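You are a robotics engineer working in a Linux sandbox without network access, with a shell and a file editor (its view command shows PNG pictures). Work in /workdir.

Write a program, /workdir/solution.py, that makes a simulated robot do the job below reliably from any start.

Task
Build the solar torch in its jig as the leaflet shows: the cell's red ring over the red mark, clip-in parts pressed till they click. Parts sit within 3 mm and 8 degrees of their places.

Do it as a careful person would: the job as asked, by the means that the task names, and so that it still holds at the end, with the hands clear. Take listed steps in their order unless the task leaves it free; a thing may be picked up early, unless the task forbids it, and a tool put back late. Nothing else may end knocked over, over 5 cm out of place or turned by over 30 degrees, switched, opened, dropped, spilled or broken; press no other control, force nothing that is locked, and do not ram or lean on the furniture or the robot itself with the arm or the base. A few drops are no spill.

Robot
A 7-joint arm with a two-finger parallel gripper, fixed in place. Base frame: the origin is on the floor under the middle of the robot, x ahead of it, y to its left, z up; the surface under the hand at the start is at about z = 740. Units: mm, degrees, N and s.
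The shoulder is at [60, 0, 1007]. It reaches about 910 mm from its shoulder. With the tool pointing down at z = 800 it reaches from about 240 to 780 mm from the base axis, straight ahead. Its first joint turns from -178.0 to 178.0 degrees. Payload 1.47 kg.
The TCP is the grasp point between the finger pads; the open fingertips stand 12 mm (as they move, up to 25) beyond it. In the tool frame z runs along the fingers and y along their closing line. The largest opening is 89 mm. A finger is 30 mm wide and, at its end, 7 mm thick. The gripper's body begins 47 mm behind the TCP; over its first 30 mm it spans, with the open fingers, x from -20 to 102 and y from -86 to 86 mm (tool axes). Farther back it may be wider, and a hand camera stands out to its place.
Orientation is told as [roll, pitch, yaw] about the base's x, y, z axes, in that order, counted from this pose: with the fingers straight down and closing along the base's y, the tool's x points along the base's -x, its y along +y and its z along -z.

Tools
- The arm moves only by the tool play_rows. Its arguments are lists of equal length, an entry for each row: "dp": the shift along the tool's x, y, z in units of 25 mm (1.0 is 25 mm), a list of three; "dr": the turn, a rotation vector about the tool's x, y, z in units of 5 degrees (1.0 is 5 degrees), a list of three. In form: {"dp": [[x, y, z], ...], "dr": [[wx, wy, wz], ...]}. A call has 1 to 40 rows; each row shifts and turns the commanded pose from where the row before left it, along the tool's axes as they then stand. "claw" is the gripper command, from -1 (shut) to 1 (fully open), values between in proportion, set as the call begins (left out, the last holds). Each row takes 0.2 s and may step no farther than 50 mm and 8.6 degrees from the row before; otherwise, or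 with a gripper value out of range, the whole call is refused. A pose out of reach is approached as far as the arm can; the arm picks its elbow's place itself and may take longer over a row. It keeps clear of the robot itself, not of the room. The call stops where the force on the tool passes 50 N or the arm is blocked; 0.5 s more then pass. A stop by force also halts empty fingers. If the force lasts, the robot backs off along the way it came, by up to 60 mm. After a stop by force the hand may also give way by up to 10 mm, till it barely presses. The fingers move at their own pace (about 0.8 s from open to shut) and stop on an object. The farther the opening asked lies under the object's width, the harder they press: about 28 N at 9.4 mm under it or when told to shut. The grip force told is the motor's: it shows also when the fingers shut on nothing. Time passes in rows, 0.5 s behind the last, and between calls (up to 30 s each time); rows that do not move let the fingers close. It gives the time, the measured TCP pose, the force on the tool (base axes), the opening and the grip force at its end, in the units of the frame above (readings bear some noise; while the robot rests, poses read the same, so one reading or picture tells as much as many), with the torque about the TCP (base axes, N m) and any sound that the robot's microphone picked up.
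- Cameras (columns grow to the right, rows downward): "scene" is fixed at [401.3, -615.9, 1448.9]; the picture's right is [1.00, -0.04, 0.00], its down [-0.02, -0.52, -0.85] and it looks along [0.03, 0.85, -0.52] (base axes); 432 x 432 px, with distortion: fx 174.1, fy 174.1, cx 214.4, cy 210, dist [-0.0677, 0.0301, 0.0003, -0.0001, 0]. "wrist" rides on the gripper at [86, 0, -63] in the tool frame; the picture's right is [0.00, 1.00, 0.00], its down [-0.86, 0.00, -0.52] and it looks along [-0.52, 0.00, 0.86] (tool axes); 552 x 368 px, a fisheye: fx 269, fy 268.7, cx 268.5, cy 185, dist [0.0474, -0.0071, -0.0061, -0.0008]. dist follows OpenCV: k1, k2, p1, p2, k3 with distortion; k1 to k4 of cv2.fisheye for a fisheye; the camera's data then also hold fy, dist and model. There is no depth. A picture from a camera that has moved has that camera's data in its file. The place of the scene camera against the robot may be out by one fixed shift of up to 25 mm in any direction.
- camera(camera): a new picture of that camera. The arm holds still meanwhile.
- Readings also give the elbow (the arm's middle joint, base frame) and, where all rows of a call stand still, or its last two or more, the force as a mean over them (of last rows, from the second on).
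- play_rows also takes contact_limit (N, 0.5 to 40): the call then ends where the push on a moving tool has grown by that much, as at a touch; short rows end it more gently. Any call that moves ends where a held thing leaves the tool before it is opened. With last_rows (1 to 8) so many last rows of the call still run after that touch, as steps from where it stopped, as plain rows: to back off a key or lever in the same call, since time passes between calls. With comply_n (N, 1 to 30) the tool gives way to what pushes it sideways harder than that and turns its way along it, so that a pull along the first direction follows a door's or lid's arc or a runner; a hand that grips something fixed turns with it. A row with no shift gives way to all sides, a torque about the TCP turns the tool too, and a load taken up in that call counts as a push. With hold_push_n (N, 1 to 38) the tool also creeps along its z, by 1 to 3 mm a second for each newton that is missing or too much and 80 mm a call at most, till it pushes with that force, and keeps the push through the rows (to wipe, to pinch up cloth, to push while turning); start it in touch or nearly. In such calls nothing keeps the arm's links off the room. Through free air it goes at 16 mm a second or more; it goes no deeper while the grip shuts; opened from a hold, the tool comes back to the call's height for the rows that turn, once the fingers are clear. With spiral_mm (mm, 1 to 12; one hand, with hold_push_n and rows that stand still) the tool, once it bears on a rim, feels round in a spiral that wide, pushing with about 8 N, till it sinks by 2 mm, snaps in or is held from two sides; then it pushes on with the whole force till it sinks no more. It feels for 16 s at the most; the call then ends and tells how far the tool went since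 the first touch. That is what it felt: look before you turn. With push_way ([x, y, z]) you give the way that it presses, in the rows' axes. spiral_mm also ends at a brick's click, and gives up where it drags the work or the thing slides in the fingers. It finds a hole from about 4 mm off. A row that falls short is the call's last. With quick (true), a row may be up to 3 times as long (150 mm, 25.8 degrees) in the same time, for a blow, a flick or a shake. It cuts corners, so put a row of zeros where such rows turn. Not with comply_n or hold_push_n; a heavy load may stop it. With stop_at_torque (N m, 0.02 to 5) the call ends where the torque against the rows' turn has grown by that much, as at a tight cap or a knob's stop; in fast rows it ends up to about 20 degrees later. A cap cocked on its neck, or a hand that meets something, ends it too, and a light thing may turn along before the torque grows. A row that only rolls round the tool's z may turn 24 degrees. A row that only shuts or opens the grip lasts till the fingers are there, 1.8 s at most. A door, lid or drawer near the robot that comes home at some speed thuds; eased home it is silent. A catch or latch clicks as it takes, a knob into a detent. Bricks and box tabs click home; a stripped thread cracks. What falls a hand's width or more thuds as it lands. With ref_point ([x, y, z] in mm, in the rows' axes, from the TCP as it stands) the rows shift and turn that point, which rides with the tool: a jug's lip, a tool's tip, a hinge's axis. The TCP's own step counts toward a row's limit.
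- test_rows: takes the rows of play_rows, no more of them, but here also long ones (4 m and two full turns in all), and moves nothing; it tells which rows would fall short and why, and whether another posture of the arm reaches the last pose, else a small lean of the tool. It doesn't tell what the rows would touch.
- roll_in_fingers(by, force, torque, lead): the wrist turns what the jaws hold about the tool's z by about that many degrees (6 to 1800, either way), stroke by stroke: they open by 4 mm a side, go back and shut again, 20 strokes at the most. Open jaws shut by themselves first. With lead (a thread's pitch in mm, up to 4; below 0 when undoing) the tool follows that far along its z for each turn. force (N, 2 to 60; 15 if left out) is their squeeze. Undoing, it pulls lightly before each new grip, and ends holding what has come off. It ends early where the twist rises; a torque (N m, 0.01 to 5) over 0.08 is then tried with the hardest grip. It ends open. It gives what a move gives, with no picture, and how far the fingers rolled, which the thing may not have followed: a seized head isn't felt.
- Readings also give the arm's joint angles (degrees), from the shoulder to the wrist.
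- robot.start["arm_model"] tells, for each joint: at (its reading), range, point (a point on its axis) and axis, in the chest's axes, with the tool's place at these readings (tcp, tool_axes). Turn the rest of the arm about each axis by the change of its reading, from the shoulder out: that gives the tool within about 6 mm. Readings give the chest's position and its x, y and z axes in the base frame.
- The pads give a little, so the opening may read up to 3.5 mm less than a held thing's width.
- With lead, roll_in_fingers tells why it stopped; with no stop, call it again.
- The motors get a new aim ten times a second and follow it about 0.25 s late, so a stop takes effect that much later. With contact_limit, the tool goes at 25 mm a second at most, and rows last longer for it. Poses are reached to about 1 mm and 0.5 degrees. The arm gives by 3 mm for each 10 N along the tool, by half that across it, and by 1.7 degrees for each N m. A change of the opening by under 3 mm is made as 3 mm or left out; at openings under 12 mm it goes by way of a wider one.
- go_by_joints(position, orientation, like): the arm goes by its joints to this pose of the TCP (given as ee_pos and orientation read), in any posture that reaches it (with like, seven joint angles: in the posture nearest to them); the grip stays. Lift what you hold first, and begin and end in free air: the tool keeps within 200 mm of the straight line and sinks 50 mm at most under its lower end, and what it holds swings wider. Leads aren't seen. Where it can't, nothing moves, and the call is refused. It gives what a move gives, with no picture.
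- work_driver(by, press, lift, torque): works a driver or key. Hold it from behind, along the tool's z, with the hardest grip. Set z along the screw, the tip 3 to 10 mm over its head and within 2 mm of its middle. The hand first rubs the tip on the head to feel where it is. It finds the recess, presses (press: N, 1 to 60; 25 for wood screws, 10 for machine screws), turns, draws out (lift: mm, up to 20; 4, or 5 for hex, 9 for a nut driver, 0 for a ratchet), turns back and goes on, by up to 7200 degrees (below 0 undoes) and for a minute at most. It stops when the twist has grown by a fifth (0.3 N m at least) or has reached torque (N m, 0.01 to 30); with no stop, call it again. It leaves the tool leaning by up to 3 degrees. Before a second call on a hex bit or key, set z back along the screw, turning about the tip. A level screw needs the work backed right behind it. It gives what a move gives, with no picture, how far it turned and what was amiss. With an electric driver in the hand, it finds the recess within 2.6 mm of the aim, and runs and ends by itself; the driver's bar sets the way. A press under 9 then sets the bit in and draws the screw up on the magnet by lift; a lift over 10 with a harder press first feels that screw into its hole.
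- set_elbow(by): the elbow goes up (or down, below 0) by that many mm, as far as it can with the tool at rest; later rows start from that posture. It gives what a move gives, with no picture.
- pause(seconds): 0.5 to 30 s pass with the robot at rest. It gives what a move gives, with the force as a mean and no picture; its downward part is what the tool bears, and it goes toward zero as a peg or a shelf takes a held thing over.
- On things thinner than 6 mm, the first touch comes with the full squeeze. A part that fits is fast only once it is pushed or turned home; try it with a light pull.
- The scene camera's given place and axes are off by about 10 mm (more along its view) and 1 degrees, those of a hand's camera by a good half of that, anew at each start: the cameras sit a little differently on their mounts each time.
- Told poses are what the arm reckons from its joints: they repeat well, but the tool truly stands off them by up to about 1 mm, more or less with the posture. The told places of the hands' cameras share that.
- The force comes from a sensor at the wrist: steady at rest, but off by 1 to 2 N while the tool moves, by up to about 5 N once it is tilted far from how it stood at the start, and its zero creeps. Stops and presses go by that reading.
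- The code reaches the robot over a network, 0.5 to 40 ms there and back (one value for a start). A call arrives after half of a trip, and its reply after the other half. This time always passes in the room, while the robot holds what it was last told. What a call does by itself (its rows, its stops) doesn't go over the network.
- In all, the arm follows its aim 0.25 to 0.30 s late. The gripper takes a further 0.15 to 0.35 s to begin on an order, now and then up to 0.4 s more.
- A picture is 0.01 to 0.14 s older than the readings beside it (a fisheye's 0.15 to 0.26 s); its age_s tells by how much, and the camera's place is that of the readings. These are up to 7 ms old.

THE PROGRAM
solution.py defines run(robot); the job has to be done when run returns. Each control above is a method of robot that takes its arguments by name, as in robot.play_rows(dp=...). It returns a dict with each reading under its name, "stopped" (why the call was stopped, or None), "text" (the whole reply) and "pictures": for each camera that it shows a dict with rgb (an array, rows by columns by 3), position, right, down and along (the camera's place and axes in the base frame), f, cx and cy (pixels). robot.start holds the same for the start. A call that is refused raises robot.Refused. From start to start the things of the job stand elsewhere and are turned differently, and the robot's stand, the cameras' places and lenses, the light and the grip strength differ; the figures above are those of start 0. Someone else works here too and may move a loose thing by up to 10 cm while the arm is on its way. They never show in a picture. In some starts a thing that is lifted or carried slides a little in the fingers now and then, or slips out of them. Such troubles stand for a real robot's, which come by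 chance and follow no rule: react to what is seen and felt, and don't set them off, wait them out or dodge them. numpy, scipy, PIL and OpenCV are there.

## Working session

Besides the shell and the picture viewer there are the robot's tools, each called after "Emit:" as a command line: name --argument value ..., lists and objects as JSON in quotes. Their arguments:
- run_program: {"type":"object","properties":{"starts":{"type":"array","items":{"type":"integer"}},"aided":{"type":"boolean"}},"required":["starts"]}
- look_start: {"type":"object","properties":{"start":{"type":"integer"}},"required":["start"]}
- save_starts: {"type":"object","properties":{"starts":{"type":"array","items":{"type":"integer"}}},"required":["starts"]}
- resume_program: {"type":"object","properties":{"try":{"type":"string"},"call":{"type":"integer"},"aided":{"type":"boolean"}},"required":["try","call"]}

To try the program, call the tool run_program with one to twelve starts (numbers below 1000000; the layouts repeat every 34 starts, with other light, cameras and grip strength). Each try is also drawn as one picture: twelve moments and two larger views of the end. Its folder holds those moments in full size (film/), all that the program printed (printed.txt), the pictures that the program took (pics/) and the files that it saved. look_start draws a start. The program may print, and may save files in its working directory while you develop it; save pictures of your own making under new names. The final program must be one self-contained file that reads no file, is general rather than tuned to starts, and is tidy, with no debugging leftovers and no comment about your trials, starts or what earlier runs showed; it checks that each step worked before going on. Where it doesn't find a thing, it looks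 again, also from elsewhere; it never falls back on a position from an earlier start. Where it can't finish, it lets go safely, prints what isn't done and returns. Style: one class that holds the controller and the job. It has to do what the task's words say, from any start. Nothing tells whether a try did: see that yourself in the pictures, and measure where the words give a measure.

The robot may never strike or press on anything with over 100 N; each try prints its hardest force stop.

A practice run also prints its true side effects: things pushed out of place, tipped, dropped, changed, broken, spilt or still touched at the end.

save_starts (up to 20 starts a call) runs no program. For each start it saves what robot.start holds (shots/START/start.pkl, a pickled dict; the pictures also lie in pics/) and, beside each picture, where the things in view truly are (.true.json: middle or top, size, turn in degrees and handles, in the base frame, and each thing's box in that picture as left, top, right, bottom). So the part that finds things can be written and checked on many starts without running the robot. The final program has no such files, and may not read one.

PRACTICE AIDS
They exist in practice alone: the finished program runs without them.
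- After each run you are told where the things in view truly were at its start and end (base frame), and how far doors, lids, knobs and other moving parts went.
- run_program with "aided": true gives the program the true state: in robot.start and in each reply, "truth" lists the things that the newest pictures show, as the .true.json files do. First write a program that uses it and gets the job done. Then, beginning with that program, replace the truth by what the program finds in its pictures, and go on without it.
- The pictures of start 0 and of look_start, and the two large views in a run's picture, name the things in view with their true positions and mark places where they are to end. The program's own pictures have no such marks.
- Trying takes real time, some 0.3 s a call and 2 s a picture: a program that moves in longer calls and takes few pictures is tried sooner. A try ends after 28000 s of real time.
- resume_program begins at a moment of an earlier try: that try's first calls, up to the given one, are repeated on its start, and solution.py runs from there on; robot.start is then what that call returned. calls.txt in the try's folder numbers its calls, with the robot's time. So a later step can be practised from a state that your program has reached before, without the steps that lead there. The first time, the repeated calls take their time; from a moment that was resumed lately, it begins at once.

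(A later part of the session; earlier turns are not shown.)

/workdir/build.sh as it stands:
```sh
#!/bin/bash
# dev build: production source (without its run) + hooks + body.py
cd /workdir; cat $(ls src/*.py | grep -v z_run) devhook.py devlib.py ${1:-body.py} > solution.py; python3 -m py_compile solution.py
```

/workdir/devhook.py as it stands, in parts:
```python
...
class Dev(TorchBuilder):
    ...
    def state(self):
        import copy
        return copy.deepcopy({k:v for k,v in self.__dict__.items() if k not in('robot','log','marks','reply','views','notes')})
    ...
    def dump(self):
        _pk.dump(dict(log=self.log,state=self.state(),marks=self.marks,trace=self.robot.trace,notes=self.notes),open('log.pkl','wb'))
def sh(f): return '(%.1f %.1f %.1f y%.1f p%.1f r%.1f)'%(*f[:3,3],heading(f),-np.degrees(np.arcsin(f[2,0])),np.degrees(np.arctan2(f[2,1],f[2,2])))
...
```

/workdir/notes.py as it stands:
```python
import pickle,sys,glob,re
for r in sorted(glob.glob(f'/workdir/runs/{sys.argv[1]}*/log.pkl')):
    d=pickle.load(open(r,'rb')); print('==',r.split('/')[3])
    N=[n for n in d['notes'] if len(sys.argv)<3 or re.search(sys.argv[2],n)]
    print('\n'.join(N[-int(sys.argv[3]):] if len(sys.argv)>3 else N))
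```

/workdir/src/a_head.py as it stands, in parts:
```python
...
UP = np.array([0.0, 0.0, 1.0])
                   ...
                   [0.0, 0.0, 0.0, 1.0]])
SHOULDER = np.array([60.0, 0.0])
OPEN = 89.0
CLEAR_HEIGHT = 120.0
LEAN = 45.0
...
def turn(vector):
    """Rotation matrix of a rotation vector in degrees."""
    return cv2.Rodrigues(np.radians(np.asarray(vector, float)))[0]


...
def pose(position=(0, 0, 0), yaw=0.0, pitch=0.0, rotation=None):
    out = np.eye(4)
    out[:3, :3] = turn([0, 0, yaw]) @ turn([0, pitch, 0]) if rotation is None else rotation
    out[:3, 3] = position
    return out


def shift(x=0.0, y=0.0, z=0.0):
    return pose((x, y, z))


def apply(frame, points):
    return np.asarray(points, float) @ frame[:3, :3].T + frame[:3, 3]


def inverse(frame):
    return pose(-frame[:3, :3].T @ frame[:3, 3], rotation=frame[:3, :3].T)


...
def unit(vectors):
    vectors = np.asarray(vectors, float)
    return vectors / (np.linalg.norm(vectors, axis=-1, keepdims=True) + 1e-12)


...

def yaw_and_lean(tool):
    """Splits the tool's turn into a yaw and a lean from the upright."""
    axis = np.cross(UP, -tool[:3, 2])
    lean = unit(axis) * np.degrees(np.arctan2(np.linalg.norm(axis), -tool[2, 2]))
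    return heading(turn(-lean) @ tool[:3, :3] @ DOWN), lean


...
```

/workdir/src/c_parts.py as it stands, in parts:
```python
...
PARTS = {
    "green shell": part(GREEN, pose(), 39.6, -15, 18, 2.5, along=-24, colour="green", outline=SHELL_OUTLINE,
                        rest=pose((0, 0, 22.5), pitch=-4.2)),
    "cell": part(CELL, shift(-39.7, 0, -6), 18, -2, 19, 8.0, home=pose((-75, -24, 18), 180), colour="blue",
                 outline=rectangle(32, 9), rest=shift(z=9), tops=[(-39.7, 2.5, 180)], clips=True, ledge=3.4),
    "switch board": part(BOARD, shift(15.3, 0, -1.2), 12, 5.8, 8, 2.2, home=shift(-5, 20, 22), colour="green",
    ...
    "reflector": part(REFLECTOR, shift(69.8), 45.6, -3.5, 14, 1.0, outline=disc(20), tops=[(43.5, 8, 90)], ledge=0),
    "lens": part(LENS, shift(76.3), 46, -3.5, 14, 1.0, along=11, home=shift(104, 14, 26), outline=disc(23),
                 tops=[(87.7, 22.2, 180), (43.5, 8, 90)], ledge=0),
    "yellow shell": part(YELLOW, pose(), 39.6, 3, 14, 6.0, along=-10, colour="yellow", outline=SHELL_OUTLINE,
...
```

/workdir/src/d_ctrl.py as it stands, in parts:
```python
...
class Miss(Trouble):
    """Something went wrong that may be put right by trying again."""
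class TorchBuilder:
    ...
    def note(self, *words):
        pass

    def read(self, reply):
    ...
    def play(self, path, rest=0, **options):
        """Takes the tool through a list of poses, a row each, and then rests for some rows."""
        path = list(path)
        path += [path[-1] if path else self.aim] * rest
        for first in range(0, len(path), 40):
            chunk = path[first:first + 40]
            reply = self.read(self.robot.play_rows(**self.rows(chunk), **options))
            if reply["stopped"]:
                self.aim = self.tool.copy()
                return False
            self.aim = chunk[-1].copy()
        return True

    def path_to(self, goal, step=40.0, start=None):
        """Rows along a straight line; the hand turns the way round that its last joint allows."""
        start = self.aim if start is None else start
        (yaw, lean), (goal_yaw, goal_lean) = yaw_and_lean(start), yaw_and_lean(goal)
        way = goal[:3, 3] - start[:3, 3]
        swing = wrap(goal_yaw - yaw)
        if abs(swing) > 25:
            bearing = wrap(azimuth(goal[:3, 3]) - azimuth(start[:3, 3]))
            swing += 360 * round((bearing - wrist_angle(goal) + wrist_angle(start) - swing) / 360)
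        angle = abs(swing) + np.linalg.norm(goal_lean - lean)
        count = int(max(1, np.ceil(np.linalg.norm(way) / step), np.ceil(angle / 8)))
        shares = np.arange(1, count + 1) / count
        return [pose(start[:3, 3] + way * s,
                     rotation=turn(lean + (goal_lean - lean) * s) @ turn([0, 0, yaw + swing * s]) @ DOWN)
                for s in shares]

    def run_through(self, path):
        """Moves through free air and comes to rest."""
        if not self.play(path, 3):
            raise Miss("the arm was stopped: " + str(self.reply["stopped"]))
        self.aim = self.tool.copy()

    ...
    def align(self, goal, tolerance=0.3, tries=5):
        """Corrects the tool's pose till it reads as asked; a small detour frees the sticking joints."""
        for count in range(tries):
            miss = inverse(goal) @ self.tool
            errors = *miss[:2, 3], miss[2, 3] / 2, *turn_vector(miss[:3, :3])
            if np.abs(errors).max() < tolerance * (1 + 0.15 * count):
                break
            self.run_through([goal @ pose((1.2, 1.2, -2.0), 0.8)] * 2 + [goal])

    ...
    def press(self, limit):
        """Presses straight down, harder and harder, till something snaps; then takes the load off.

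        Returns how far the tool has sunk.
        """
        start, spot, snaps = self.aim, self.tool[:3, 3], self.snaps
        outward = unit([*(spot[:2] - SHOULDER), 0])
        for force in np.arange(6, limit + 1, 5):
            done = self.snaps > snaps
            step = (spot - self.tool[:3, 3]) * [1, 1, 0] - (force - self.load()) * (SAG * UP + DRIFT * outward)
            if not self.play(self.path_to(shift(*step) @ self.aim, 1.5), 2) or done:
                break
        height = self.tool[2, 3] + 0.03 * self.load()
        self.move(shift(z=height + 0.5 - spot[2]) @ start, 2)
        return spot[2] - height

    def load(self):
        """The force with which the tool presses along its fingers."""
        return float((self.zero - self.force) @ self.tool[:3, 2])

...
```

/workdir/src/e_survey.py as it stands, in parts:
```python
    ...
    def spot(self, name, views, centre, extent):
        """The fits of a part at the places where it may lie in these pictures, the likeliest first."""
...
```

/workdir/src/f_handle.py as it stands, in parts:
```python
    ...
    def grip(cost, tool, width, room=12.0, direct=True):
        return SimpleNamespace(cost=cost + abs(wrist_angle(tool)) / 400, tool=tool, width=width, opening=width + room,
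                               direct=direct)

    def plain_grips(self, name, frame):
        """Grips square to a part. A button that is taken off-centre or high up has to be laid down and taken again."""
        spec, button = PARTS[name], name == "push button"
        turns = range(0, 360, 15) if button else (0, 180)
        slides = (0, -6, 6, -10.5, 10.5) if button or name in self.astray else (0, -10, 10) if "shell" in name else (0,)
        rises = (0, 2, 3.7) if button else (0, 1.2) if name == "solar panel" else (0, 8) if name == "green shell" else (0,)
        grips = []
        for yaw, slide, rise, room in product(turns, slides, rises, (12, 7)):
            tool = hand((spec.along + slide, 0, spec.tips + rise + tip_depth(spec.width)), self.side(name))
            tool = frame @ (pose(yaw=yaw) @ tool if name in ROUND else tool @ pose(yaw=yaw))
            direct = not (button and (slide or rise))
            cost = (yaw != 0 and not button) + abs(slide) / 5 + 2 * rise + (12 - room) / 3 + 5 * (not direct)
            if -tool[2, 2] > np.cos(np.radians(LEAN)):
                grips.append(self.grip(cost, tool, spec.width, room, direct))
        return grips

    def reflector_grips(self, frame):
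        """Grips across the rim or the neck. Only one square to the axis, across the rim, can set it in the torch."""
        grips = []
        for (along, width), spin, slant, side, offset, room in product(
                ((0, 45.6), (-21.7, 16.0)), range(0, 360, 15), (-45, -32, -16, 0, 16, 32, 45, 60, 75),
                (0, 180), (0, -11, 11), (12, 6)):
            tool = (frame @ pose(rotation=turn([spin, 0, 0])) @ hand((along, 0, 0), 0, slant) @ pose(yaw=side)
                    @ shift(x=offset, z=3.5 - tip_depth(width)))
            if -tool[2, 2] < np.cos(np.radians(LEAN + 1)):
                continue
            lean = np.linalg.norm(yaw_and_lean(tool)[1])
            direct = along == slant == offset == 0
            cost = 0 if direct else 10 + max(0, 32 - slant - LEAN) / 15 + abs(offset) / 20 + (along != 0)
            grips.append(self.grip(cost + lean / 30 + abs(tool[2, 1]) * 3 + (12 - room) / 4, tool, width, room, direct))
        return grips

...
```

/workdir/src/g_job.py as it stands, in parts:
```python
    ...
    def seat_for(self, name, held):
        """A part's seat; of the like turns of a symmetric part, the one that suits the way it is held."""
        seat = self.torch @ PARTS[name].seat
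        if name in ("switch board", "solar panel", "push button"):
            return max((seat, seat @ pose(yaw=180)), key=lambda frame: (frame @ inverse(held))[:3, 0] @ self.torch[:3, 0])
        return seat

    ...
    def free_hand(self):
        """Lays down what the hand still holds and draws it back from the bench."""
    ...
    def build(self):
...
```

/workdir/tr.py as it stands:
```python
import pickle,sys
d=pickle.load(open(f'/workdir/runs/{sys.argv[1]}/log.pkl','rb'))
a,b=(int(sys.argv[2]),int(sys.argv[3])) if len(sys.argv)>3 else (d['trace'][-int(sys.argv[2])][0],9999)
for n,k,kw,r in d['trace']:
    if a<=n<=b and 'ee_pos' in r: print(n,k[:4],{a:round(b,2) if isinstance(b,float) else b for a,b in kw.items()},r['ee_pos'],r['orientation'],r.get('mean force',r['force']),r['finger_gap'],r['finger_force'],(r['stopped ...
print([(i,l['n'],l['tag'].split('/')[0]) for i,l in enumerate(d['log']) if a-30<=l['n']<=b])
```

```bash
cd /workdir; python3 tr.py 032_start25 262 280;  python3 tr.py 032_start28 168 190; python3 - <<'E'
import pickle
d=pickle.load(open('runs/032_start31/log.pkl','rb'))
for n,k,kw,r in d['trace']:
    if 188<=n<=196: print(n,r['text'][:900].replace('\n',' | '))
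E
```

```text
262 play {} [720.8, 279.5, 860.1] [-0.1, 0.0, 89.4] [-0.2, 0.7, 0.4] 89.0 0.0  
264 play {'claw': -0.15} [720.9, 279.3, 860.6] [-0.1, 0.0, 89.1] [-0.15, 0.31, 0.26] 38.1 0.2  
265 play {} [722.6, 274.8, 860.4] [-0.1, 0.0, 89.1] [-0.1, 0.3, 0.0] 38.1 0.1  
266 play {} [728.1, 267.1, 850.1] [-0.2, -0.1, 89.1] [0.3, 0.5, -0.6] 38.1 0.1  
268 play {'contact_limit': 3.0} [737.4, 254.1, 804.1] [-0.1, 0.0, 89.1] [0.0, 0.3, 0.2] 38.1 0.1  
269 play {} [738.7, 253.2, 801.7] [-0.1, 0.0, 88.6] [-0.2, 0.2, 0.2] 38.1 0.1  
270 play {} [740.4, 251.2, 792.3] [-0.3, -0.1, 88.6] [-0.18, 0.16, 0.19] 38.1 0.1  
271 play {} [740.4, 251.2, 792.2] [-0.3, -0.1, 88.6] [-0.3, 0.2, 0.2] 38.1 0.0  
272 play {} [739.6, 251.0, 791.3] [-0.3, -0.1, 89.1] [-0.29, 0.24, 0.11] 38.1 0.1  
273 play {} [739.6, 251.1, 791.3] [-0.3, -0.1, 89.1] [-0.3, 0.3, 0.1] 38.1 0.0  
274 play {'contact_limit': 3.0} [740.4, 251.7, 787.5] [-0.3, -0.1, 89.1] [-0.17, 0.05, -0.14] 38.1 0.0  
275 play {'claw': -0.51} [740.8, 251.7, 788.2] [-0.4, -0.1, 89.1] [0.38, 0.19, 0.31] 22.4 0.5  
276 play {} [740.8, 251.7, 788.0] [-0.4, -0.1, 89.1] [1.25, 0.25, 0.91] 22.4 1.1  
277 play {'claw': -0.15} [739.7, 251.8, 787.8] [-0.4, -0.1, 89.1] [0.29, 0.17, 0.33] 37.8 0.0  
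278 play {} [739.2, 251.8, 814.6] [-0.5, -0.1, 89.1] [-0.2, 0.0, 0.0] 37.8 0.0  
279 play {'claw': 1.0} [739.2, 251.8, 814.6] [-0.5, -0.1, 89.1] [-0.08, 0.09, -0.07] 89.0 0.0  
280 play {} [736.9, 249.7, 845.0] [-0.5, -0.1, 89.1] [-0.1, 0.3, 0.1] 89.0 0.0  
[(40, 239, 'check_held'), (41, 261, 'view_of'), (42, 263, 'view_of'), (43, 267, 'pick')]
168 play {} [-83.7, -667.8, 785.4] [-0.2, 0.0, 177.3] [-0.17, -0.2, 0.13] 45.2 27.3  
169 play {} [-84.1, -667.4, 810.3] [-0.2, 0.0, 177.4] [0.03, -0.18, -0.02] 45.2 28.1  
170 play {} [-56.9, -508.1, 834.9] [0.2, 0.0, -179.2] [-0.24, -0.53, 0.15] 45.2 27.7  
172 play {'contact_limit': 3.0} [-58.4, -508.6, 813.2] [0.1, 0.0, -179.2] [-0.18, -0.22, 0.06] 45.2 27.4  
173 play {} [-58.4, -508.9, 813.5] [-0.3, 0.1, -178.7] [-0.17, -0.25, 0.02] 45.2 28.3  
174 play {} [-58.0, -507.9, 813.3] [0.5, -0.1, -179.0] [-0.11, -0.14, 0.16] 45.2 27.5  
175 play {} [-58.1, -508.2, 813.5] [-0.3, 0.0, -178.7] [-0.15, -0.23, 0.06] 45.2 28.0  
176 play {'contact_limit': 3.0} [-57.6, -508.2, 805.2] [-0.3, 0.0, -178.7] [-0.1, -0.1, 0.3] 45.2 27.4 stopped in row 11: the force on the tool changed by as much as was ask 
177 play {} [-57.6, -508.2, 805.2] [-0.3, 0.0, -178.7] [-0.02, -0.01, 0.19] 45.2 27.8  
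178 play {} [-58.3, -508.2, 818.2] [-0.3, 0.0, -178.7] [0.02, -0.13, -0.18] 45.2 28.1  
180 play {'contact_limit': 3.0} [-59.2, -508.3, 814.4] [0.2, -0.1, -178.7] [-0.02, 0.27, 1.49] 45.2 28.4 stopped in row 4: the force on the tool changed by as much as was aske 
181 play {} [-59.2, -508.3, 814.5] [0.2, -0.1, -178.7] [0.14, -0.01, 0.49] 45.2 28.4  
182 play {} [-59.1, -508.3, 859.0] [0.2, -0.1, -178.7] [0.07, 0.02, -0.17] 45.2 27.9  
183 play {} [-84.2, -667.4, 815.6] [0.0, 0.0, 177.3] [-0.02, -0.23, -0.15] 45.2 27.3  
184 play {'contact_limit': 2} [-84.8, -667.5, 802.1] [0.0, 0.0, 177.3] [-0.1, -0.1, 0.3] 45.2 27.7 stopped in row 7: the force on the tool changed by as much as was aske 
185 play {} [-84.7, -667.6, 802.1] [0.0, 0.0, 177.3] [-0.16, -0.18, 0.14] 45.2 27.7  
186 play {'claw': 0.24} [-84.7, -667.6, 802.1] [0.0, 0.0, 177.3] [-0.1, -0.24, 0.06] 55.1 0.2  
187 play {} [-84.5, -667.4, 837.1] [0.0, 0.0, 177.3] [0.07, 0.0, -0.28] 55.1 0.0  
188 play {'claw': 1.0} [-84.5, -667.4, 837.1] [0.0, 0.0, 177.3] [0.09, -0.05, -0.32] 88.9 0.0  
189 play {} [-70.3, -668.1, 859.4] [0.0, 0.0, 177.3] [0.0, -0.2, -0.11] 88.9 0.0  
[(28, 141, 'check_held'), (29, 155, 'view_of'), (30, 157, 'view_of'), (31, 161, 'pick'), (32, 171, 'check_held'), (33, 179, 'check_held'), (34, 190, 'view_of')]
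188 time: 391.5 | ee_pos: [606.6, 29.7, 859.5] | orientation: [0.1, -0.2, 90.0] | force: [-0.2, -0.5, -0.1] | mean force: [-0.18, -0.52, -0.16] | wrist_torque: [0.09, -0.04, 0.01] | finger_gap: 88.7 | finger_force: 0.1 | joint angles: [3.9, 21.5, -1.0, 107.3, 0.7, 51.3, 92.6] | elbow: [216.3, 10.0, 1260.0] | joints allow a turn about the tool's z of: [90.0, -300.0] | chest position: [-0.1, -0.1, 1007.1] | chest axes: [[1.0, 0.0, 0.0], [0.0, 1.0, 0.0], [0.0, 0.0, 1.0]]
190 time: 396.8 | ee_pos: [769.9, -104.8, 860.6] | orientation: [0.2, 0.1, -101.8] | force: [-0.1, -0.5, -0.2] | wrist_torque: [0.08, -0.04, -0.01] | finger_gap: 88.7 | finger_force: 0.1 | joint angles: [-12.8, 70.4, 19.7, 25.1, -18.5, 85.7, -82.7] | elbow: [349.1, -46.9, 1059.1] | out of reach, approached as far as the arm can: row 23 (row 23: the arm is stretched; short by 5.0 mm and 3.0 degrees) | joints allow a turn about the tool's z of: [260.0, -90.0] | chest position: [-0.1, -0.1, 1007.1] | chest axes: [[1.0, 0.0, 0.0], [0.0, 1.0, 0.0], [0.0, 0.0, 1.0]]
192 time: 398.2 | ee_pos: [769.8, -104.8, 860.4] | orientation: [0.1, 0.1, -101.9] | force: [0.2, -0.6, -0.3] | mean force: [0.14, -0.73, -0.21] | wrist_torque: [0.1, 0.03, 0.01] | finger_gap: 58.0 | finger_force: 0.0 | joint angles: [-12.4, 71.4, 19.6, 23.2, -18.6, 86.5, -82.8] | elbow: [350.1, -46.0, 1054.1] | joints allow a turn about the tool's z of: [260.0, -90.0] | chest position: [-0.1, -0.1, 1007.1] | chest axes: [[1.0, 0.0, 0.0], [0.0, 1.0, 0.0], [0.0, 0.0, 1.0]]
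193 time: 399.2 | ee_pos: [769.3, -107.1, 859.5] | orientation: [0.1, 0.0, -100.9] | force: [-0.4, -0.5, -0.3] | wrist_torque: [0.07, -0.06, 0.01] | finger_gap: 58.0 | finger_force: 0.0 | joint angles: [-11.8, 69.7, 13.8, 26.0, -13.0, 84.9, -84.9] | elbow: [348.9, -47.0, 1061.0] | out of reach, approached as far as the arm can: row 2 (row 2: the arm is stretched; short by 10.0 mm and 5.0 degrees) | joints allow a turn about the tool's z of: [270.0, -90.0] | chest position: [-0.1, -0.1, 1007.1] | chest axes: [[1.0, 0.0, 0.0], [0.0, 1.0, 0.0], [0.0, 0.0, 1.0]]
194 time: 400.0 | ee_pos: [770.4, -109.4, 858.2] | orientation: [0.3, 0.0, -99.4] | force: [0.1, 0.0, 0.4] | wrist_torque: [-0.01, 0.02, -0.01] | finger_gap: 58.0 | finger_force: 0.0 | joint angles: [-11.6, 70.9, 13.7, 24.0, -13.0, 85.4, -86.7] | elbow: [350.0, -46.9, 1054.9] | out of reach, approached as far as the arm can: row 1 (row 1: the arm is stretched; short by 12.0 mm and 4.0 degrees) | joints allow a turn about the tool's z of: [270.0, -90.0] | chest position: [-0.1, -0.1, 1007.1] | chest axes: [[1.0, 0.0, 0.0], [0.0, 1.0, 0.0], [0.0, 0.0, 1.0]]
196 time: 401.6 | ee_pos: [771.1, -112.5, 846.5] | orientation: [0.3, -0.1, -96.6] | force: [0.0, -0.4, 0.2] | wrist_torque: [0.05, -0.02, 0.01] | finger_gap: 58.0 | finger_force: 0.0 | joint angles: [-10.9, 73.9, 11.6, 20.1, -11.3, 86.1, -90.4] | elbow: [351.9, -46.1, 1038.9] | out of reach, approached as far as the arm can: row 5 (row 5: the arm is stretched; short by 4.0 mm and 1.0 degrees) | joints allow a turn about the tool's z of: [270.0, -80.0] | chest position: [-0.1, -0.1, 1007.1] | chest axes: [[1.0, 0.0, 0.0], [0.0, 1.0, 0.0], [0.0, 0.0, 1.0]]
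```

```bash
cd /workdir
python3 - <<'E'
import pickle,numpy as np,json,glob
s=pickle.load(open('shots/0/start.pkl','rb'))
am=s['arm_model']; print(json.dumps(am,default=lambda a:np.round(a,2).tolist())[:1500])
E
python3 notes.py 032_start24 '!!|looked|held'; python3 - <<'E'
import pickle,glob,numpy as np
# radius of the holder parts over all runs
for r in sorted(glob.glob('/workdir/runs/0[23][0-9]_*/log.pkl')):
    d=pickle.load(open(r,'rb'))
    if 'marks' not in d or 'survey' not in d['marks']: continue
    w=d['marks']['survey'][1]['where']
    rr={k:round(float(np.hypot(f[0,3]-60,f[1,3]))) for k,f in w.items() if k not in('leaflet','holder')}
    if max(rr.values())>690: print(r.split('/')[3],{k:v for k,v in rr.items() if v>690})
E
```

```text
{"at": [55.78, -34.92, -16.56, 125.78, -9.41, 88.02, -137.85], "range": [[-175.0, 175.0], [-116.0, 118.0], [-175.0, 175.0], [-3.0, 181.0], [-175.0, 175.0], [-95.0, 178.0], [-175.0, 175.0]], "point": [[60.0, 0.0, 0.0], [60.0, 0.0, 0.0], [-34.3, -138.7, 240.2], [1.2, -113.0, 269.1], [264.5, 110.3, 333.8], [264.5, 110.3, 333.8], [320.7, 161.5, 236.8]], "axis": [[0.0, 0.0, 1.0], [-0.8268, 0.5624, 0.0], [-0.322, -0.4733, 0.82], [-0.6611, 0.7323, 0.1631], [0.738, 0.6739, -0.0342], [-0.6743, 0.7385, -0.0003], [0.0004, 0.0, -1.0]], "slides": [false, false, false, false, false, false, false], "tcp": [320.7, 161.5, 87.0], "tool_axes": [[-1.0, -0.0044, -0.0004], [-0.0044, 1.0, 0.0], [0.0004, 0.0, -1.0]]}
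== 032_start24
31 looked reflector 0.85 (114.1 53.6 20.0 y-19.0 p-31.9 r0.0)
55 looked push button 0.91 (-51.8 -38.1 7.3 y-0.0 p-0.0 r0.0)
66 !! Miss the arm was stopped: stopped in row 17: the held thing left the tool; the commanded pose is now the measured one
74 looked green shell 0.93 (-226.6 -25.8 22.5 y87.1 p-4.2 r0.0)
87 held green shell -0.8 0.2 0.83
98 looked cell 0.97 (-67.8 130.4 18.0 y168.8 p-0.0 r0.0)
109 held cell -0.3 0.0 0.93
130 looked switch board 0.99 (9.5 160.4 22.0 y-11.1 p-0.0 r0.0)
143 held switch board 0.0 0.0 0.47
161 looked reflector 0.84 (0.1 -111.9 20.2 y0.1 p-32.0 r0.0)
178 held reflector 0.5 1.3 0.72
199 looked lens 0.57 (113.9 130.8 26.0 y-11.3 p-0.0 r0.0)
211 held lens 0.3 0.0 0.65
233 looked yellow shell 0.7 (203.4 -24.4 0.0 y-87.9 p-0.0 r0.0)
237 !! Miss the yellow shell is no longer where it was
241 looked yellow shell 0.83 (165.3 -76.2 0.0 y-82.5 p-0.0 r0.0)
243 looked yellow shell 0.72 (164.9 -76.3 0.0 y-82.8 p-0.0 r0.0)
255 held yellow shell 0.2 0.9 0.74
278 looked solar panel 0.86 (-58.6 176.4 22.0 y-11.4 p-0.0 r0.0)
291 held solar panel 1.8 0.0 0.66
319 looked push button 0.81 (39.7 -95.1 0.0 y89.9 p-1.7 r-2.6)
325 looked push button 0.83 (39.6 -95.2 -0.0 y94.8 p-0.8 r-3.5)
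339 held push button 0.1 0.0 0.5
027_start14 {'solar panel': 694, 'reflector': 713}
027_start9 {'push button': 693}
028_start4 {'push button': 724}
028_start7 {'push button': 702}
029_start0 {'switch board': 709, 'lens': 704, 'solar panel': 720}
029_start1 {'reflector': 698}
029_start11 {'lens': 692}
029_start14 {'solar panel': 694}
029_start15 {'switch board': 695, 'lens': 704, 'solar panel': 696}
029_start2 {'solar panel': 692}
029_start9 {'push button': 694}
030_start0 {'switch board': 709, 'lens': 705, 'solar panel': 719}
030_start15 {'switch board': 695, 'lens': 705, 'solar panel': 696}
030_start16 {'switch board': 698, 'solar panel': 717, 'push button': 698}
030_start20 {'switch board': 712, 'lens': 722, 'solar panel': 712}
030_start22 {'switch board': 709, 'lens': 694, 'solar panel': 726}
032_start23 {'lens': 705}
032_start25 {'switch board': 705, 'solar panel': 730, 'green shell': 691, 'push button': 745}
032_start26 {'switch board': 694, 'lens': 695, 'solar panel': 700}
032_start27 {'push button': 697}
032_start29 {'switch board': 708, 'lens': 706, 'solar panel': 717, 'push button': 717}
032_start31 {'switch board': 723, 'lens': 740, 'solar panel': 719, 'push button': 754}
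032_start33 {'reflector': 699}
```

```bash
cd /workdir; python3 - <<'E'
import pickle,numpy as np,glob
print({tuple(np.round(pickle.load(open(f,'rb'))['chest position'])) for f in glob.glob('shots/*/start.pkl')})
for r in sorted(glob.glob('/workdir/runs/0[23][0-9]_*/log.pkl')):
    d=pickle.load(open(r,'rb'))
    for n,k,kw,x in d.get('trace',[]):
        if 'left the tool' in str(x.get('stopped')): print(r.split('/')[3],n,x['ee_pos'],x['finger_gap'],x['stopped'][:18])
E
python3 - <<'E'
import re
p='/workdir/src/a_head.py'; s=open(p).read()
s=s.replace("SHOULDER = np.array([60.0, 0.0])\n","SHOULDER = np.array([60.0, 0.0, 1007.0])\nREACH = 642.0                 # from the shoulder to the wrist, with the elbow still a little bent\n")
s=s.replace('''def yaw_and_lean(tool):''','''def outward(position):
    return unit((position - SHOULDER) * [1, 1, 0])


def overreach(tool):
    """How much too short the arm is for a pose of the tool."""
    position, along, out = tool[:3, 3], tool[:3, 2], outward(tool[:3, 3])
    wrist = position - 247 * along - 76 * unit(out - (out @ along) * along)
    return max(0.0, np.linalg.norm(wrist - SHOULDER) - REACH)


def within_reach(tool):
    """The same pose or, where the arm is too short for it, one that leans outward about the fingertips."""
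    tips = pose(apply(tool, (0, 0, 22)))
    for _ in range(4):
        lean = np.cross(outward(tips[:3, 3]), UP) * min(10.0, overreach(tool) / 4.7)
        tool = tips @ pose(rotation=turn(lean)) @ inverse(tips) @ tool
    return tool


def yaw_and_lean(tool):''')
s=s.rstrip('\n')+'\n'
open(p,'w').write(s)
p='/workdir/src/d_ctrl.py'; s=open(p).read()
s=s.replace("        start = self.aim if start is None else start\n","        start, goal = self.aim if start is None else within_reach(start), within_reach(goal)\n")
s=s.replace("        outward = unit([*(spot[:2] - SHOULDER), 0])\n","")
s=s.replace("DRIFT * outward)","DRIFT * outward(spot))")
s=s.replace('''            if reply["stopped"]:
''','''            if reply["stopped"] or "out of reach" in reply["text"]:
''')
s=s.replace('''raise Miss("the arm was stopped: " + str(self.reply["stopped"]))''','''raise Miss(str(self.reply["stopped"] or "a pose is out of reach"))''')
s=s.replace('''        for count in range(tries):
            miss = inverse(goal) @ self.tool''','''        goal = within_reach(goal)
        for count in range(tries):
            miss = inverse(goal) @ self.tool''')
open(p,'w').write(s)
p='/workdir/src/c_parts.py'; s=open(p).read()
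s=s.replace("1.0, along=11, home","1.0, along=12.4, home").replace("(87.7, 22.2, 180)","(87.7, 22.2, 180)")
open(p,'w').write(s)
p='/workdir/src/f_handle.py'; s=open(p).read()
s=s.replace('''            direct = not (button and (slide or rise))
''','''            square, tool = tool, within_reach(tool)
            roll = abs(np.degrees(tool[:3, 1] @ square[:3, 2])) * (name not in ("lens", "cell"))
            direct = not (button and (slide or rise))
''').replace("+ 5 * (not direct)\n","+ 5 * (not direct) + roll\n")
s=s.replace("if -tool[2, 2] < np.cos(np.radians(LEAN + 1)):","if -tool[2, 2] < np.cos(np.radians(LEAN + 1)) or overreach(tool):")
open(p,'w').write(s)
E
cat > drops.py <<'E'
class Dropper(Dev):
    """dev only: lets go of each part once on its way to the jig"""
    which=None
    def __init__(self,robot):
        super().__init__(robot); self.dropped=set(); self.rng=np.random.default_rng(int(abs(robot.start['pictures']['scene']['position'][0])*1000)%99991+SEED)
    def insert(self,name):
        if name in self.dropped or (self.which and name not in self.which): return super().insert(name)
        self.dropped.add(name); held=self.holding
        goal=shift(z=PARTS[name].hover+22)@self.seat_for(name,held.frame)@inverse(held.frame)
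        start,end=(shift(z=max(0,self.table+CLEAR_HEIGHT-f[2,3]))@f for f in (self.aim,goal))
        path=self.path_to(start,20)+self.path_to(end,25,start)
        k=int(self.rng.integers(1,len(path)))
        self.play(path[:k]); self.opening=held.grip.width+16
        self.play(path[k:k+4],2,claw=2*self.opening/OPEN-1); self.aim=self.tool.copy()
        self.note('DROP',name,k,len(path),sh(inverse(self.jig)@self.tool))
        self.free_hand(); self.marks['drop '+name]=(self.robot.n,self.state())
        raise Miss('dropped on purpose')
    def attempt(self,step,*a):
        try: return super().attempt(step,*a)
        except Trouble as e:
            if not a or not isinstance(a[0],str) or a[0] in('green shell','yellow shell'): raise
            print('GIVEUP',a[0],e); self.note('GIVEUP',a[0],e); self.done.append(a[0]); self.where.pop(a[0],None); self.free_hand()
SEED=0
import builtins
def print(*a):
    if 'on purpose' not in str(a): builtins.print(*a)
def run(robot):
    b=Dropper(robot)
    try: b.build()
    finally: b.dump()
E
./build.sh drops.py
```

```text
{(np.float64(-0.0), np.float64(0.0), np.float64(1007.0))}
028_start8 47 [510.2, 77.3, 860.0] 28.1 stopped in row 11:
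029_start12 351 [-97.6, -574.0, 860.7] 9.1 stopped in row 8: 
030_start18 48 [444.3, 85.5, 835.6] 33.8 stopped in row 10:
030_start18 293 [510.6, -115.9, 789.0] 28.1 stopped in row 6: 
031_start18 314 [603.4, 154.9, 858.9] 9.4 stopped in row 14:
032_start24 66 [454.7, 22.1, 859.3] 9.2 stopped in row 17:
```

Emit:
run_program --starts '[25,31,28,4,6,8]' --aided true

```text
start 25: the program ran to its end; ended at 456 s after 218 calls; force stops 0; side effects: none; picture: runs/033_start25/film.png
truly, at the start (base frame, mm): green torch shell middle [620.0, 406.0, 751.0], turned -5.0 degrees; switch board middle [741.0, 183.0, 769.0], turned -91.0 degrees; reflector cup middle [589.0, 209.0, 761.0], turned 22.0 degrees; torch lens middle [731.0, 74.0, 766.0], turned -91.0 degrees; torch cell middle [697.0, 254.0, 758.0], turned 89.0 degrees; yellow torch shell middle [692.0, -25.0, 753.0], turned -21.0 degrees; narrow solar panel middle [744.0, 253.0, 764.0], turned -91.0 degrees; mirror disc middle [572.0, 486.0, 748.0], turned -90.0 degrees; lantern globe middle [572.0, 568.0, 777.0], turned -90.0 degrees; light bar middle [667.0, 505.0, 769.0], turned -90.0 degrees
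truly, at the end (base frame, mm): green torch shell middle [607.0, 178.0, 768.0], turned -90.0 degrees; switch board middle [613.0, 166.0, 789.0], turned -87.0 degrees; reflector cup middle [491.0, 152.0, 753.0], turned -104.0 degrees; torch lens middle [731.0, 74.0, 766.0], turned -91.0 degrees; torch cell middle [593.0, 308.0, 772.0], turned 109.0 degrees; yellow torch shell middle [692.0, -25.0, 753.0], turned -21.0 degrees; narrow solar panel middle [744.0, 253.0, 764.0], turned -91.0 degrees; push button middle [790.0, 148.0, 745.0], turned 5.0 degrees; torch parts holder middle [720.0, 178.0, 759.0], turned -91.0 degrees; mirror disc middle [572.0, 486.0, 748.0], turned -90.0 degrees; relay middle [657.0, -129.0, 761.0], turned -90.0 degrees; capacitor middle [712.0, -129.0, 765.0], turned -90.0 degrees; light bar middle [667.0, 505.0, 769.0], turned -90.0 degrees; component holder middle [657.0, -179.0, 746.0], turned -90.0 degrees; lantern globe middle [572.0, 568.0, 777.0], turned -90.0 degrees; capacitor middle [712.0, -179.0, 765.0], turned 90.0 degrees
GIVEUP cell the fingers have no room at the cell
GIVEUP switch board the switch board was not found
Stopped: row 1 steps farther than a row can; nothing moved. Not fitted: reflector, lens, yellow shell, solar panel, push button.

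start 31: the program ran to its end; ended at 330 s after 166 calls; force stops 0; side effects: none; picture: runs/033_start31/film.png
truly, at the start (base frame, mm): green torch shell middle [557.0, 210.0, 751.0], turned 8.0 degrees; switch board middle [785.0, -14.0, 769.0], turned -83.0 degrees; reflector cup middle [683.0, 25.0, 753.0], turned -65.0 degrees; torch lens middle [790.0, -123.0, 766.0], turned -83.0 degrees; torch cell middle [732.0, 50.0, 758.0], turned 97.0 degrees; yellow torch shell middle [525.0, -171.0, 753.0], turned 10.0 degrees; narrow solar panel middle [778.0, 56.0, 764.0], turned -83.0 degrees
truly, at the end (base frame, mm): green torch shell middle [664.0, 20.0, 767.0], turned -75.0 degrees; switch board middle [785.0, -14.0, 769.0], turned -83.0 degrees; reflector cup middle [681.0, 53.0, 753.0], turned 10.0 degrees; torch lens middle [790.0, -123.0, 766.0], turned -83.0 degrees; torch cell middle [732.0, 50.0, 758.0], turned 97.0 degrees; yellow torch shell middle [525.0, -171.0, 753.0], turned 10.0 degrees; narrow solar panel middle [778.0, 56.0, 764.0], turned -83.0 degrees; push button middle [783.0, 216.0, 745.0], turned -174.0 degrees; torch parts holder middle [765.0, -21.0, 759.0], turned -83.0 degrees; torch leaflet middle [941.0, 28.0, 873.0], turned -90.0 degrees; thumb bolt middle [773.0, 352.0, 814.0], turned -90.0 degrees; light bar middle [667.0, 355.0, 769.0], turned -90.0 degrees; mirror disc middle [572.0, 336.0, 748.0], turned -90.0 degrees; relay middle [657.0, -279.0, 761.0], turned -90.0 degrees; thumb bolt middle [773.0, 404.0, 814.0], turned -90.0 degrees; light bar middle [667.0, 397.0, 769.0], turned -90.0 degrees
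Trying again: the fingers met something on the way to the green shell.
Trying again: the fingers met something on the way to the green shell.
Trying again: the fingers met something on the way to the green shell.
Trying again: the fingers met something on the way to the green shell.
Trying again: the fingers met something on the way to the green shell.
Stopped: a step failed again and again. Not fitted: green shell, cell, switch board, reflector, lens, yellow shell, solar panel, push button.

start 28: the program ran to its end; ended at 1370 s after 633 calls; force stops 0; side effects: none; picture: runs/033_start28/film.png
truly, at the start (base frame, mm): green torch shell middle [208.0, -466.0, 751.0], turned -107.0 degrees; switch board middle [34.0, -683.0, 769.0], turned 177.0 degrees; reflector cup middle [273.0, -608.0, 753.0], turned -93.0 degrees; torch lens middle [-74.0, -668.0, 766.0], turned 177.0 degrees; torch cell middle [107.0, -642.0, 758.0], turned -3.0 degrees; yellow torch shell middle [-130.0, -437.0, 753.0], turned -132.0 degrees; narrow solar panel middle [104.0, -689.0, 764.0], turned 177.0 degrees; push button middle [-117.0, -603.0, 745.0], turned -63.0 degrees; mirror disc middle [336.0, -472.0, 748.0], turned -180.0 degrees; thumb bolt middle [351.0, -673.0, 814.0], turned -180.0 degrees; light bar middle [354.0, -567.0, 769.0], turned -180.0 degrees; lantern globe middle [418.0, -472.0, 777.0], turned 180.0 degrees; torch parts holder middle [30.0, -662.0, 759.0], turned 177.0 degrees
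truly, at the end (base frame, mm): green torch shell middle [28.0, -507.0, 768.0], turned -180.0 degrees; switch board middle [20.0, -569.0, 747.0], turned -172.0 degrees; yellow torch shell middle [28.0, -507.0, 793.0], turned -179.0 degrees; narrow solar panel middle [93.0, -629.0, 756.0], turned 169.0 degrees; push button middle [13.0, -507.0, 802.0], turned -113.0 degrees; torch parts holder middle [30.0, -662.0, 759.0], turned 177.0 degrees; torch leaflet middle [27.0, -841.0, 873.0], turned -180.0 degrees; mirror disc middle [336.0, -472.0, 748.0], turned -180.0 degrees; capacitor middle [-280.0, -612.0, 765.0], turned -180.0 degrees; light bar middle [354.0, -567.0, 769.0], turned -180.0 degrees; thumb bolt middle [351.0, -673.0, 814.0], turned -180.0 degrees; light bar middle [396.0, -567.0, 769.0], turned -180.0 degrees; component holder middle [-330.0, -557.0, 746.0], turned -180.0 degrees; lantern globe middle [418.0, -472.0, 777.0], turned 180.0 degrees; thumb bolt middle [403.0, -673.0, 814.0], turned -180.0 degrees; light bar holder middle [417.0, -567.0, 749.0], turned -180.0 degrees
GIVEUP switch board the switch board was not found
GIVEUP lens the lens was not found
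GIVEUP solar panel the solar panel was not found
The torch is built.

start 4: the program ran to its end; ended at 1590 s after 802 calls; force stops 0; side effects: none; picture: runs/033_start4/film.png
truly, at the start (base frame, mm): green torch shell middle [613.0, 162.0, 751.0], turned -7.0 degrees; switch board middle [720.0, -16.0, 769.0], turned -89.0 degrees; reflector cup middle [620.0, 41.0, 753.0], turned 58.0 degrees; torch lens middle [714.0, -125.0, 766.0], turned -89.0 degrees; torch cell middle [674.0, 54.0, 758.0], turned 91.0 degrees; yellow torch shell middle [623.0, -222.0, 753.0], turned 9.0 degrees; narrow solar panel middle [721.0, 55.0, 764.0], turned -89.0 degrees; push button middle [760.0, -180.0, 745.0], turned 137.0 degrees; mirror disc middle [522.0, 286.0, 748.0], turned -90.0 degrees; lantern globe middle [522.0, 368.0, 777.0], turned -90.0 degrees; light bar middle [617.0, 305.0, 769.0], turned -90.0 degrees; light bar middle [617.0, 347.0, 769.0], turned -90.0 degrees; thumb bolt middle [723.0, 302.0, 814.0], turned -90.0 degrees; light bar middle [617.0, 389.0, 769.0], turned -90.0 degrees; light bar holder middle [617.0, 368.0, 749.0], turned -90.0 degrees; lamp core middle [522.0, 443.0, 759.0], turned -82.0 degrees
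truly, at the end (base frame, mm): green torch shell middle [558.0, -22.0, 768.0], turned -90.0 degrees; yellow torch shell middle [557.0, -22.0, 797.0], turned -90.0 degrees; narrow solar panel middle [721.0, 55.0, 764.0], turned -89.0 degrees; push button middle [760.0, -180.0, 745.0], turned 137.0 degrees; torch parts holder middle [700.0, -21.0, 759.0], turned -89.0 degrees; mirror disc middle [522.0, 286.0, 748.0], turned -90.0 degrees; light bar middle [617.0, 305.0, 769.0], turned -90.0 degrees; thumb bolt middle [723.0, 302.0, 814.0], turned -90.0 degrees; torch leaflet middle [897.0, -71.0, 873.0], turned -90.0 degrees; light bar middle [617.0, 347.0, 769.0], turned -90.0 degrees; blue terminal block middle [552.0, -329.0, 755.0], turned -90.0 degrees; relay middle [607.0, -329.0, 761.0], turned -90.0 degrees; lantern globe middle [522.0, 368.0, 777.0], turned -90.0 degrees; thumb bolt middle [723.0, 354.0, 814.0], turned -90.0 degrees; capacitor middle [662.0, -329.0, 765.0], turned -90.0 degrees; light bar holder middle [617.0, 368.0, 749.0], turned -90.0 degrees
Trying again: the fingers did not get hold of the lens.
Trying again: the fingers did not get hold of the lens.
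Trying again: the fingers did not get hold of the lens.
Trying again: the fingers did not get hold of the lens.
Trying again: the fingers did not get hold of the lens.
GIVEUP lens a step failed again and again
Trying again: the yellow shell does not go into its seat.
Trying again: the yellow shell does not go into its seat.
Trying again: the yellow shell is not home.
Trying again: the yellow shell is not home.
Trying again: the yellow shell is not home.
Stopped: a step failed again and again. Not fitted: yellow shell, solar panel, push button.

start 6: the program ran to its end; ended at 388 s after 148 calls; force stops 0; side effects: none; picture: runs/033_start6/film.png
truly, at the start (base frame, mm): green torch shell middle [487.0, 147.0, 751.0], turned -14.0 degrees; switch board middle [724.0, -14.0, 769.0], turned -93.0 degrees; reflector cup middle [610.0, -41.0, 753.0], turned 56.0 degrees; torch lens middle [711.0, -123.0, 766.0], turned -93.0 degrees; torch cell middle [682.0, 58.0, 758.0], turned 87.0 degrees; yellow torch shell middle [396.0, -161.0, 753.0], turned -174.0 degrees; narrow solar panel middle [729.0, 55.0, 764.0], turned -93.0 degrees; push button middle [641.0, -189.0, 745.0], turned 87.0 degrees; mirror disc middle [522.0, 286.0, 748.0], turned -90.0 degrees; lantern globe middle [522.0, 368.0, 777.0], turned -90.0 degrees; light bar middle [617.0, 305.0, 769.0], turned -90.0 degrees
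truly, at the end (base frame, mm): green torch shell middle [509.0, 23.0, 764.0], turned -8.0 degrees; switch board middle [724.0, -14.0, 769.0], turned -93.0 degrees; reflector cup middle [448.0, -12.0, 753.0], turned -90.0 degrees; torch lens middle [711.0, -123.0, 766.0], turned -93.0 degrees; torch cell middle [682.0, 58.0, 758.0], turned 87.0 degrees; yellow torch shell middle [396.0, -161.0, 753.0], turned -174.0 degrees; narrow solar panel middle [729.0, 55.0, 764.0], turned -93.0 degrees; push button middle [641.0, -189.0, 745.0], turned 87.0 degrees; torch parts holder middle [703.0, -19.0, 759.0], turned -93.0 degrees; torch leaflet middle [884.0, 42.0, 873.0], turned -92.0 degrees; blue terminal block middle [552.0, -329.0, 755.0], turned -90.0 degrees; relay middle [607.0, -329.0, 761.0], turned -90.0 degrees; capacitor middle [662.0, -329.0, 765.0], turned -90.0 degrees; mirror disc middle [522.0, 286.0, 748.0], turned -90.0 degrees; light bar middle [617.0, 305.0, 769.0], turned -90.0 degrees; thumb bolt middle [723.0, 302.0, 814.0], turned -90.0 degrees
Stopped: the green shell was not found. Not fitted: green shell, cell, switch board, reflector, lens, yellow shell, solar panel, push button.

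start 8: the program ran to its end; ended at 1067 s after 525 calls; force stops 0; side effects: pt cover is still touched; picture: runs/033_start8/film.png
truly, at the start (base frame, mm): green torch shell middle [494.0, 153.0, 751.0], turned 7.0 degrees; switch board middle [695.0, -15.0, 769.0], turned -94.0 degrees; reflector cup middle [736.0, 139.0, 753.0], turned 104.0 degrees; torch lens middle [679.0, -123.0, 766.0], turned -94.0 degrees; torch cell middle [656.0, 58.0, 758.0], turned 86.0 degrees; yellow torch shell middle [610.0, -233.0, 753.0], turned 174.0 degrees; narrow solar panel middle [702.0, 55.0, 764.0], turned -94.0 degrees; lantern globe middle [522.0, 368.0, 777.0], turned -90.0 degrees; lamp core middle [522.0, 443.0, 759.0], turned -82.0 degrees; mirror disc middle [522.0, 286.0, 748.0], turned -90.0 degrees; light bar middle [617.0, 347.0, 769.0], turned -90.0 degrees; light bar middle [617.0, 389.0, 769.0], turned -90.0 degrees; light bar middle [617.0, 305.0, 769.0], turned -90.0 degrees; light bar middle [617.0, 431.0, 769.0], turned -90.0 degrees; light bar holder middle [617.0, 368.0, 749.0], turned -90.0 degrees; thumb bolt middle [723.0, 354.0, 814.0], turned -90.0 degrees
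truly, at the end (base frame, mm): green torch shell middle [558.0, -23.0, 768.0], turned -90.0 degrees; switch board middle [558.0, -37.0, 786.0], turned 90.0 degrees; reflector cup middle [558.0, -81.0, 780.0], turned -90.0 degrees; torch lens middle [779.0, -93.0, 763.0], turned -89.0 degrees; torch cell middle [622.0, 4.0, 749.0], turned -93.0 degrees; yellow torch shell middle [595.0, -183.0, 846.0], turned -162.0 degrees; narrow solar panel middle [676.0, 57.0, 755.0], turned -106.0 degrees; relay middle [607.0, -329.0, 761.0], turned -90.0 degrees; capacitor middle [662.0, -329.0, 765.0], turned -90.0 degrees; blue terminal block middle [552.0, -329.0, 755.0], turned -90.0 degrees; torch parts holder middle [675.0, -19.0, 759.0], turned -94.0 degrees; grey terminal block middle [607.0, -379.0, 755.0], turned -90.0 degrees; capacitor middle [662.0, -379.0, 765.0], turned 90.0 degrees; yellow fuse middle [552.0, -379.0, 755.0], turned -90.0 degrees; component holder middle [607.0, -379.0, 746.0], turned -90.0 degrees; relay middle [607.0, -429.0, 761.0], turned 90.0 degrees
Trying again: the green shell met something over its seat.
GIVEUP cell the fingers have no room at the cell
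Trying again: the fingers did not get hold of the lens.
Trying again: the fingers did not get hold of the lens.
Trying again: the fingers did not get hold of the lens.
Trying again: the fingers did not get hold of the lens.
Trying again: the fingers did not get hold of the lens.
GIVEUP lens a step failed again and again
Stopped: row 1 steps farther than a row can; nothing moved. Not fitted: yellow shell, solar panel, push button.
Trying again: a pose is out of reach.
Trying again: a pose is out of reach.
Trying again: a pose is out of reach.
Trying again: a pose is out of reach.
Trying again: a pose is out of reach.
Trying again: a pose is out of reach.
The hand could not be drawn clear: a step failed again and again.
```

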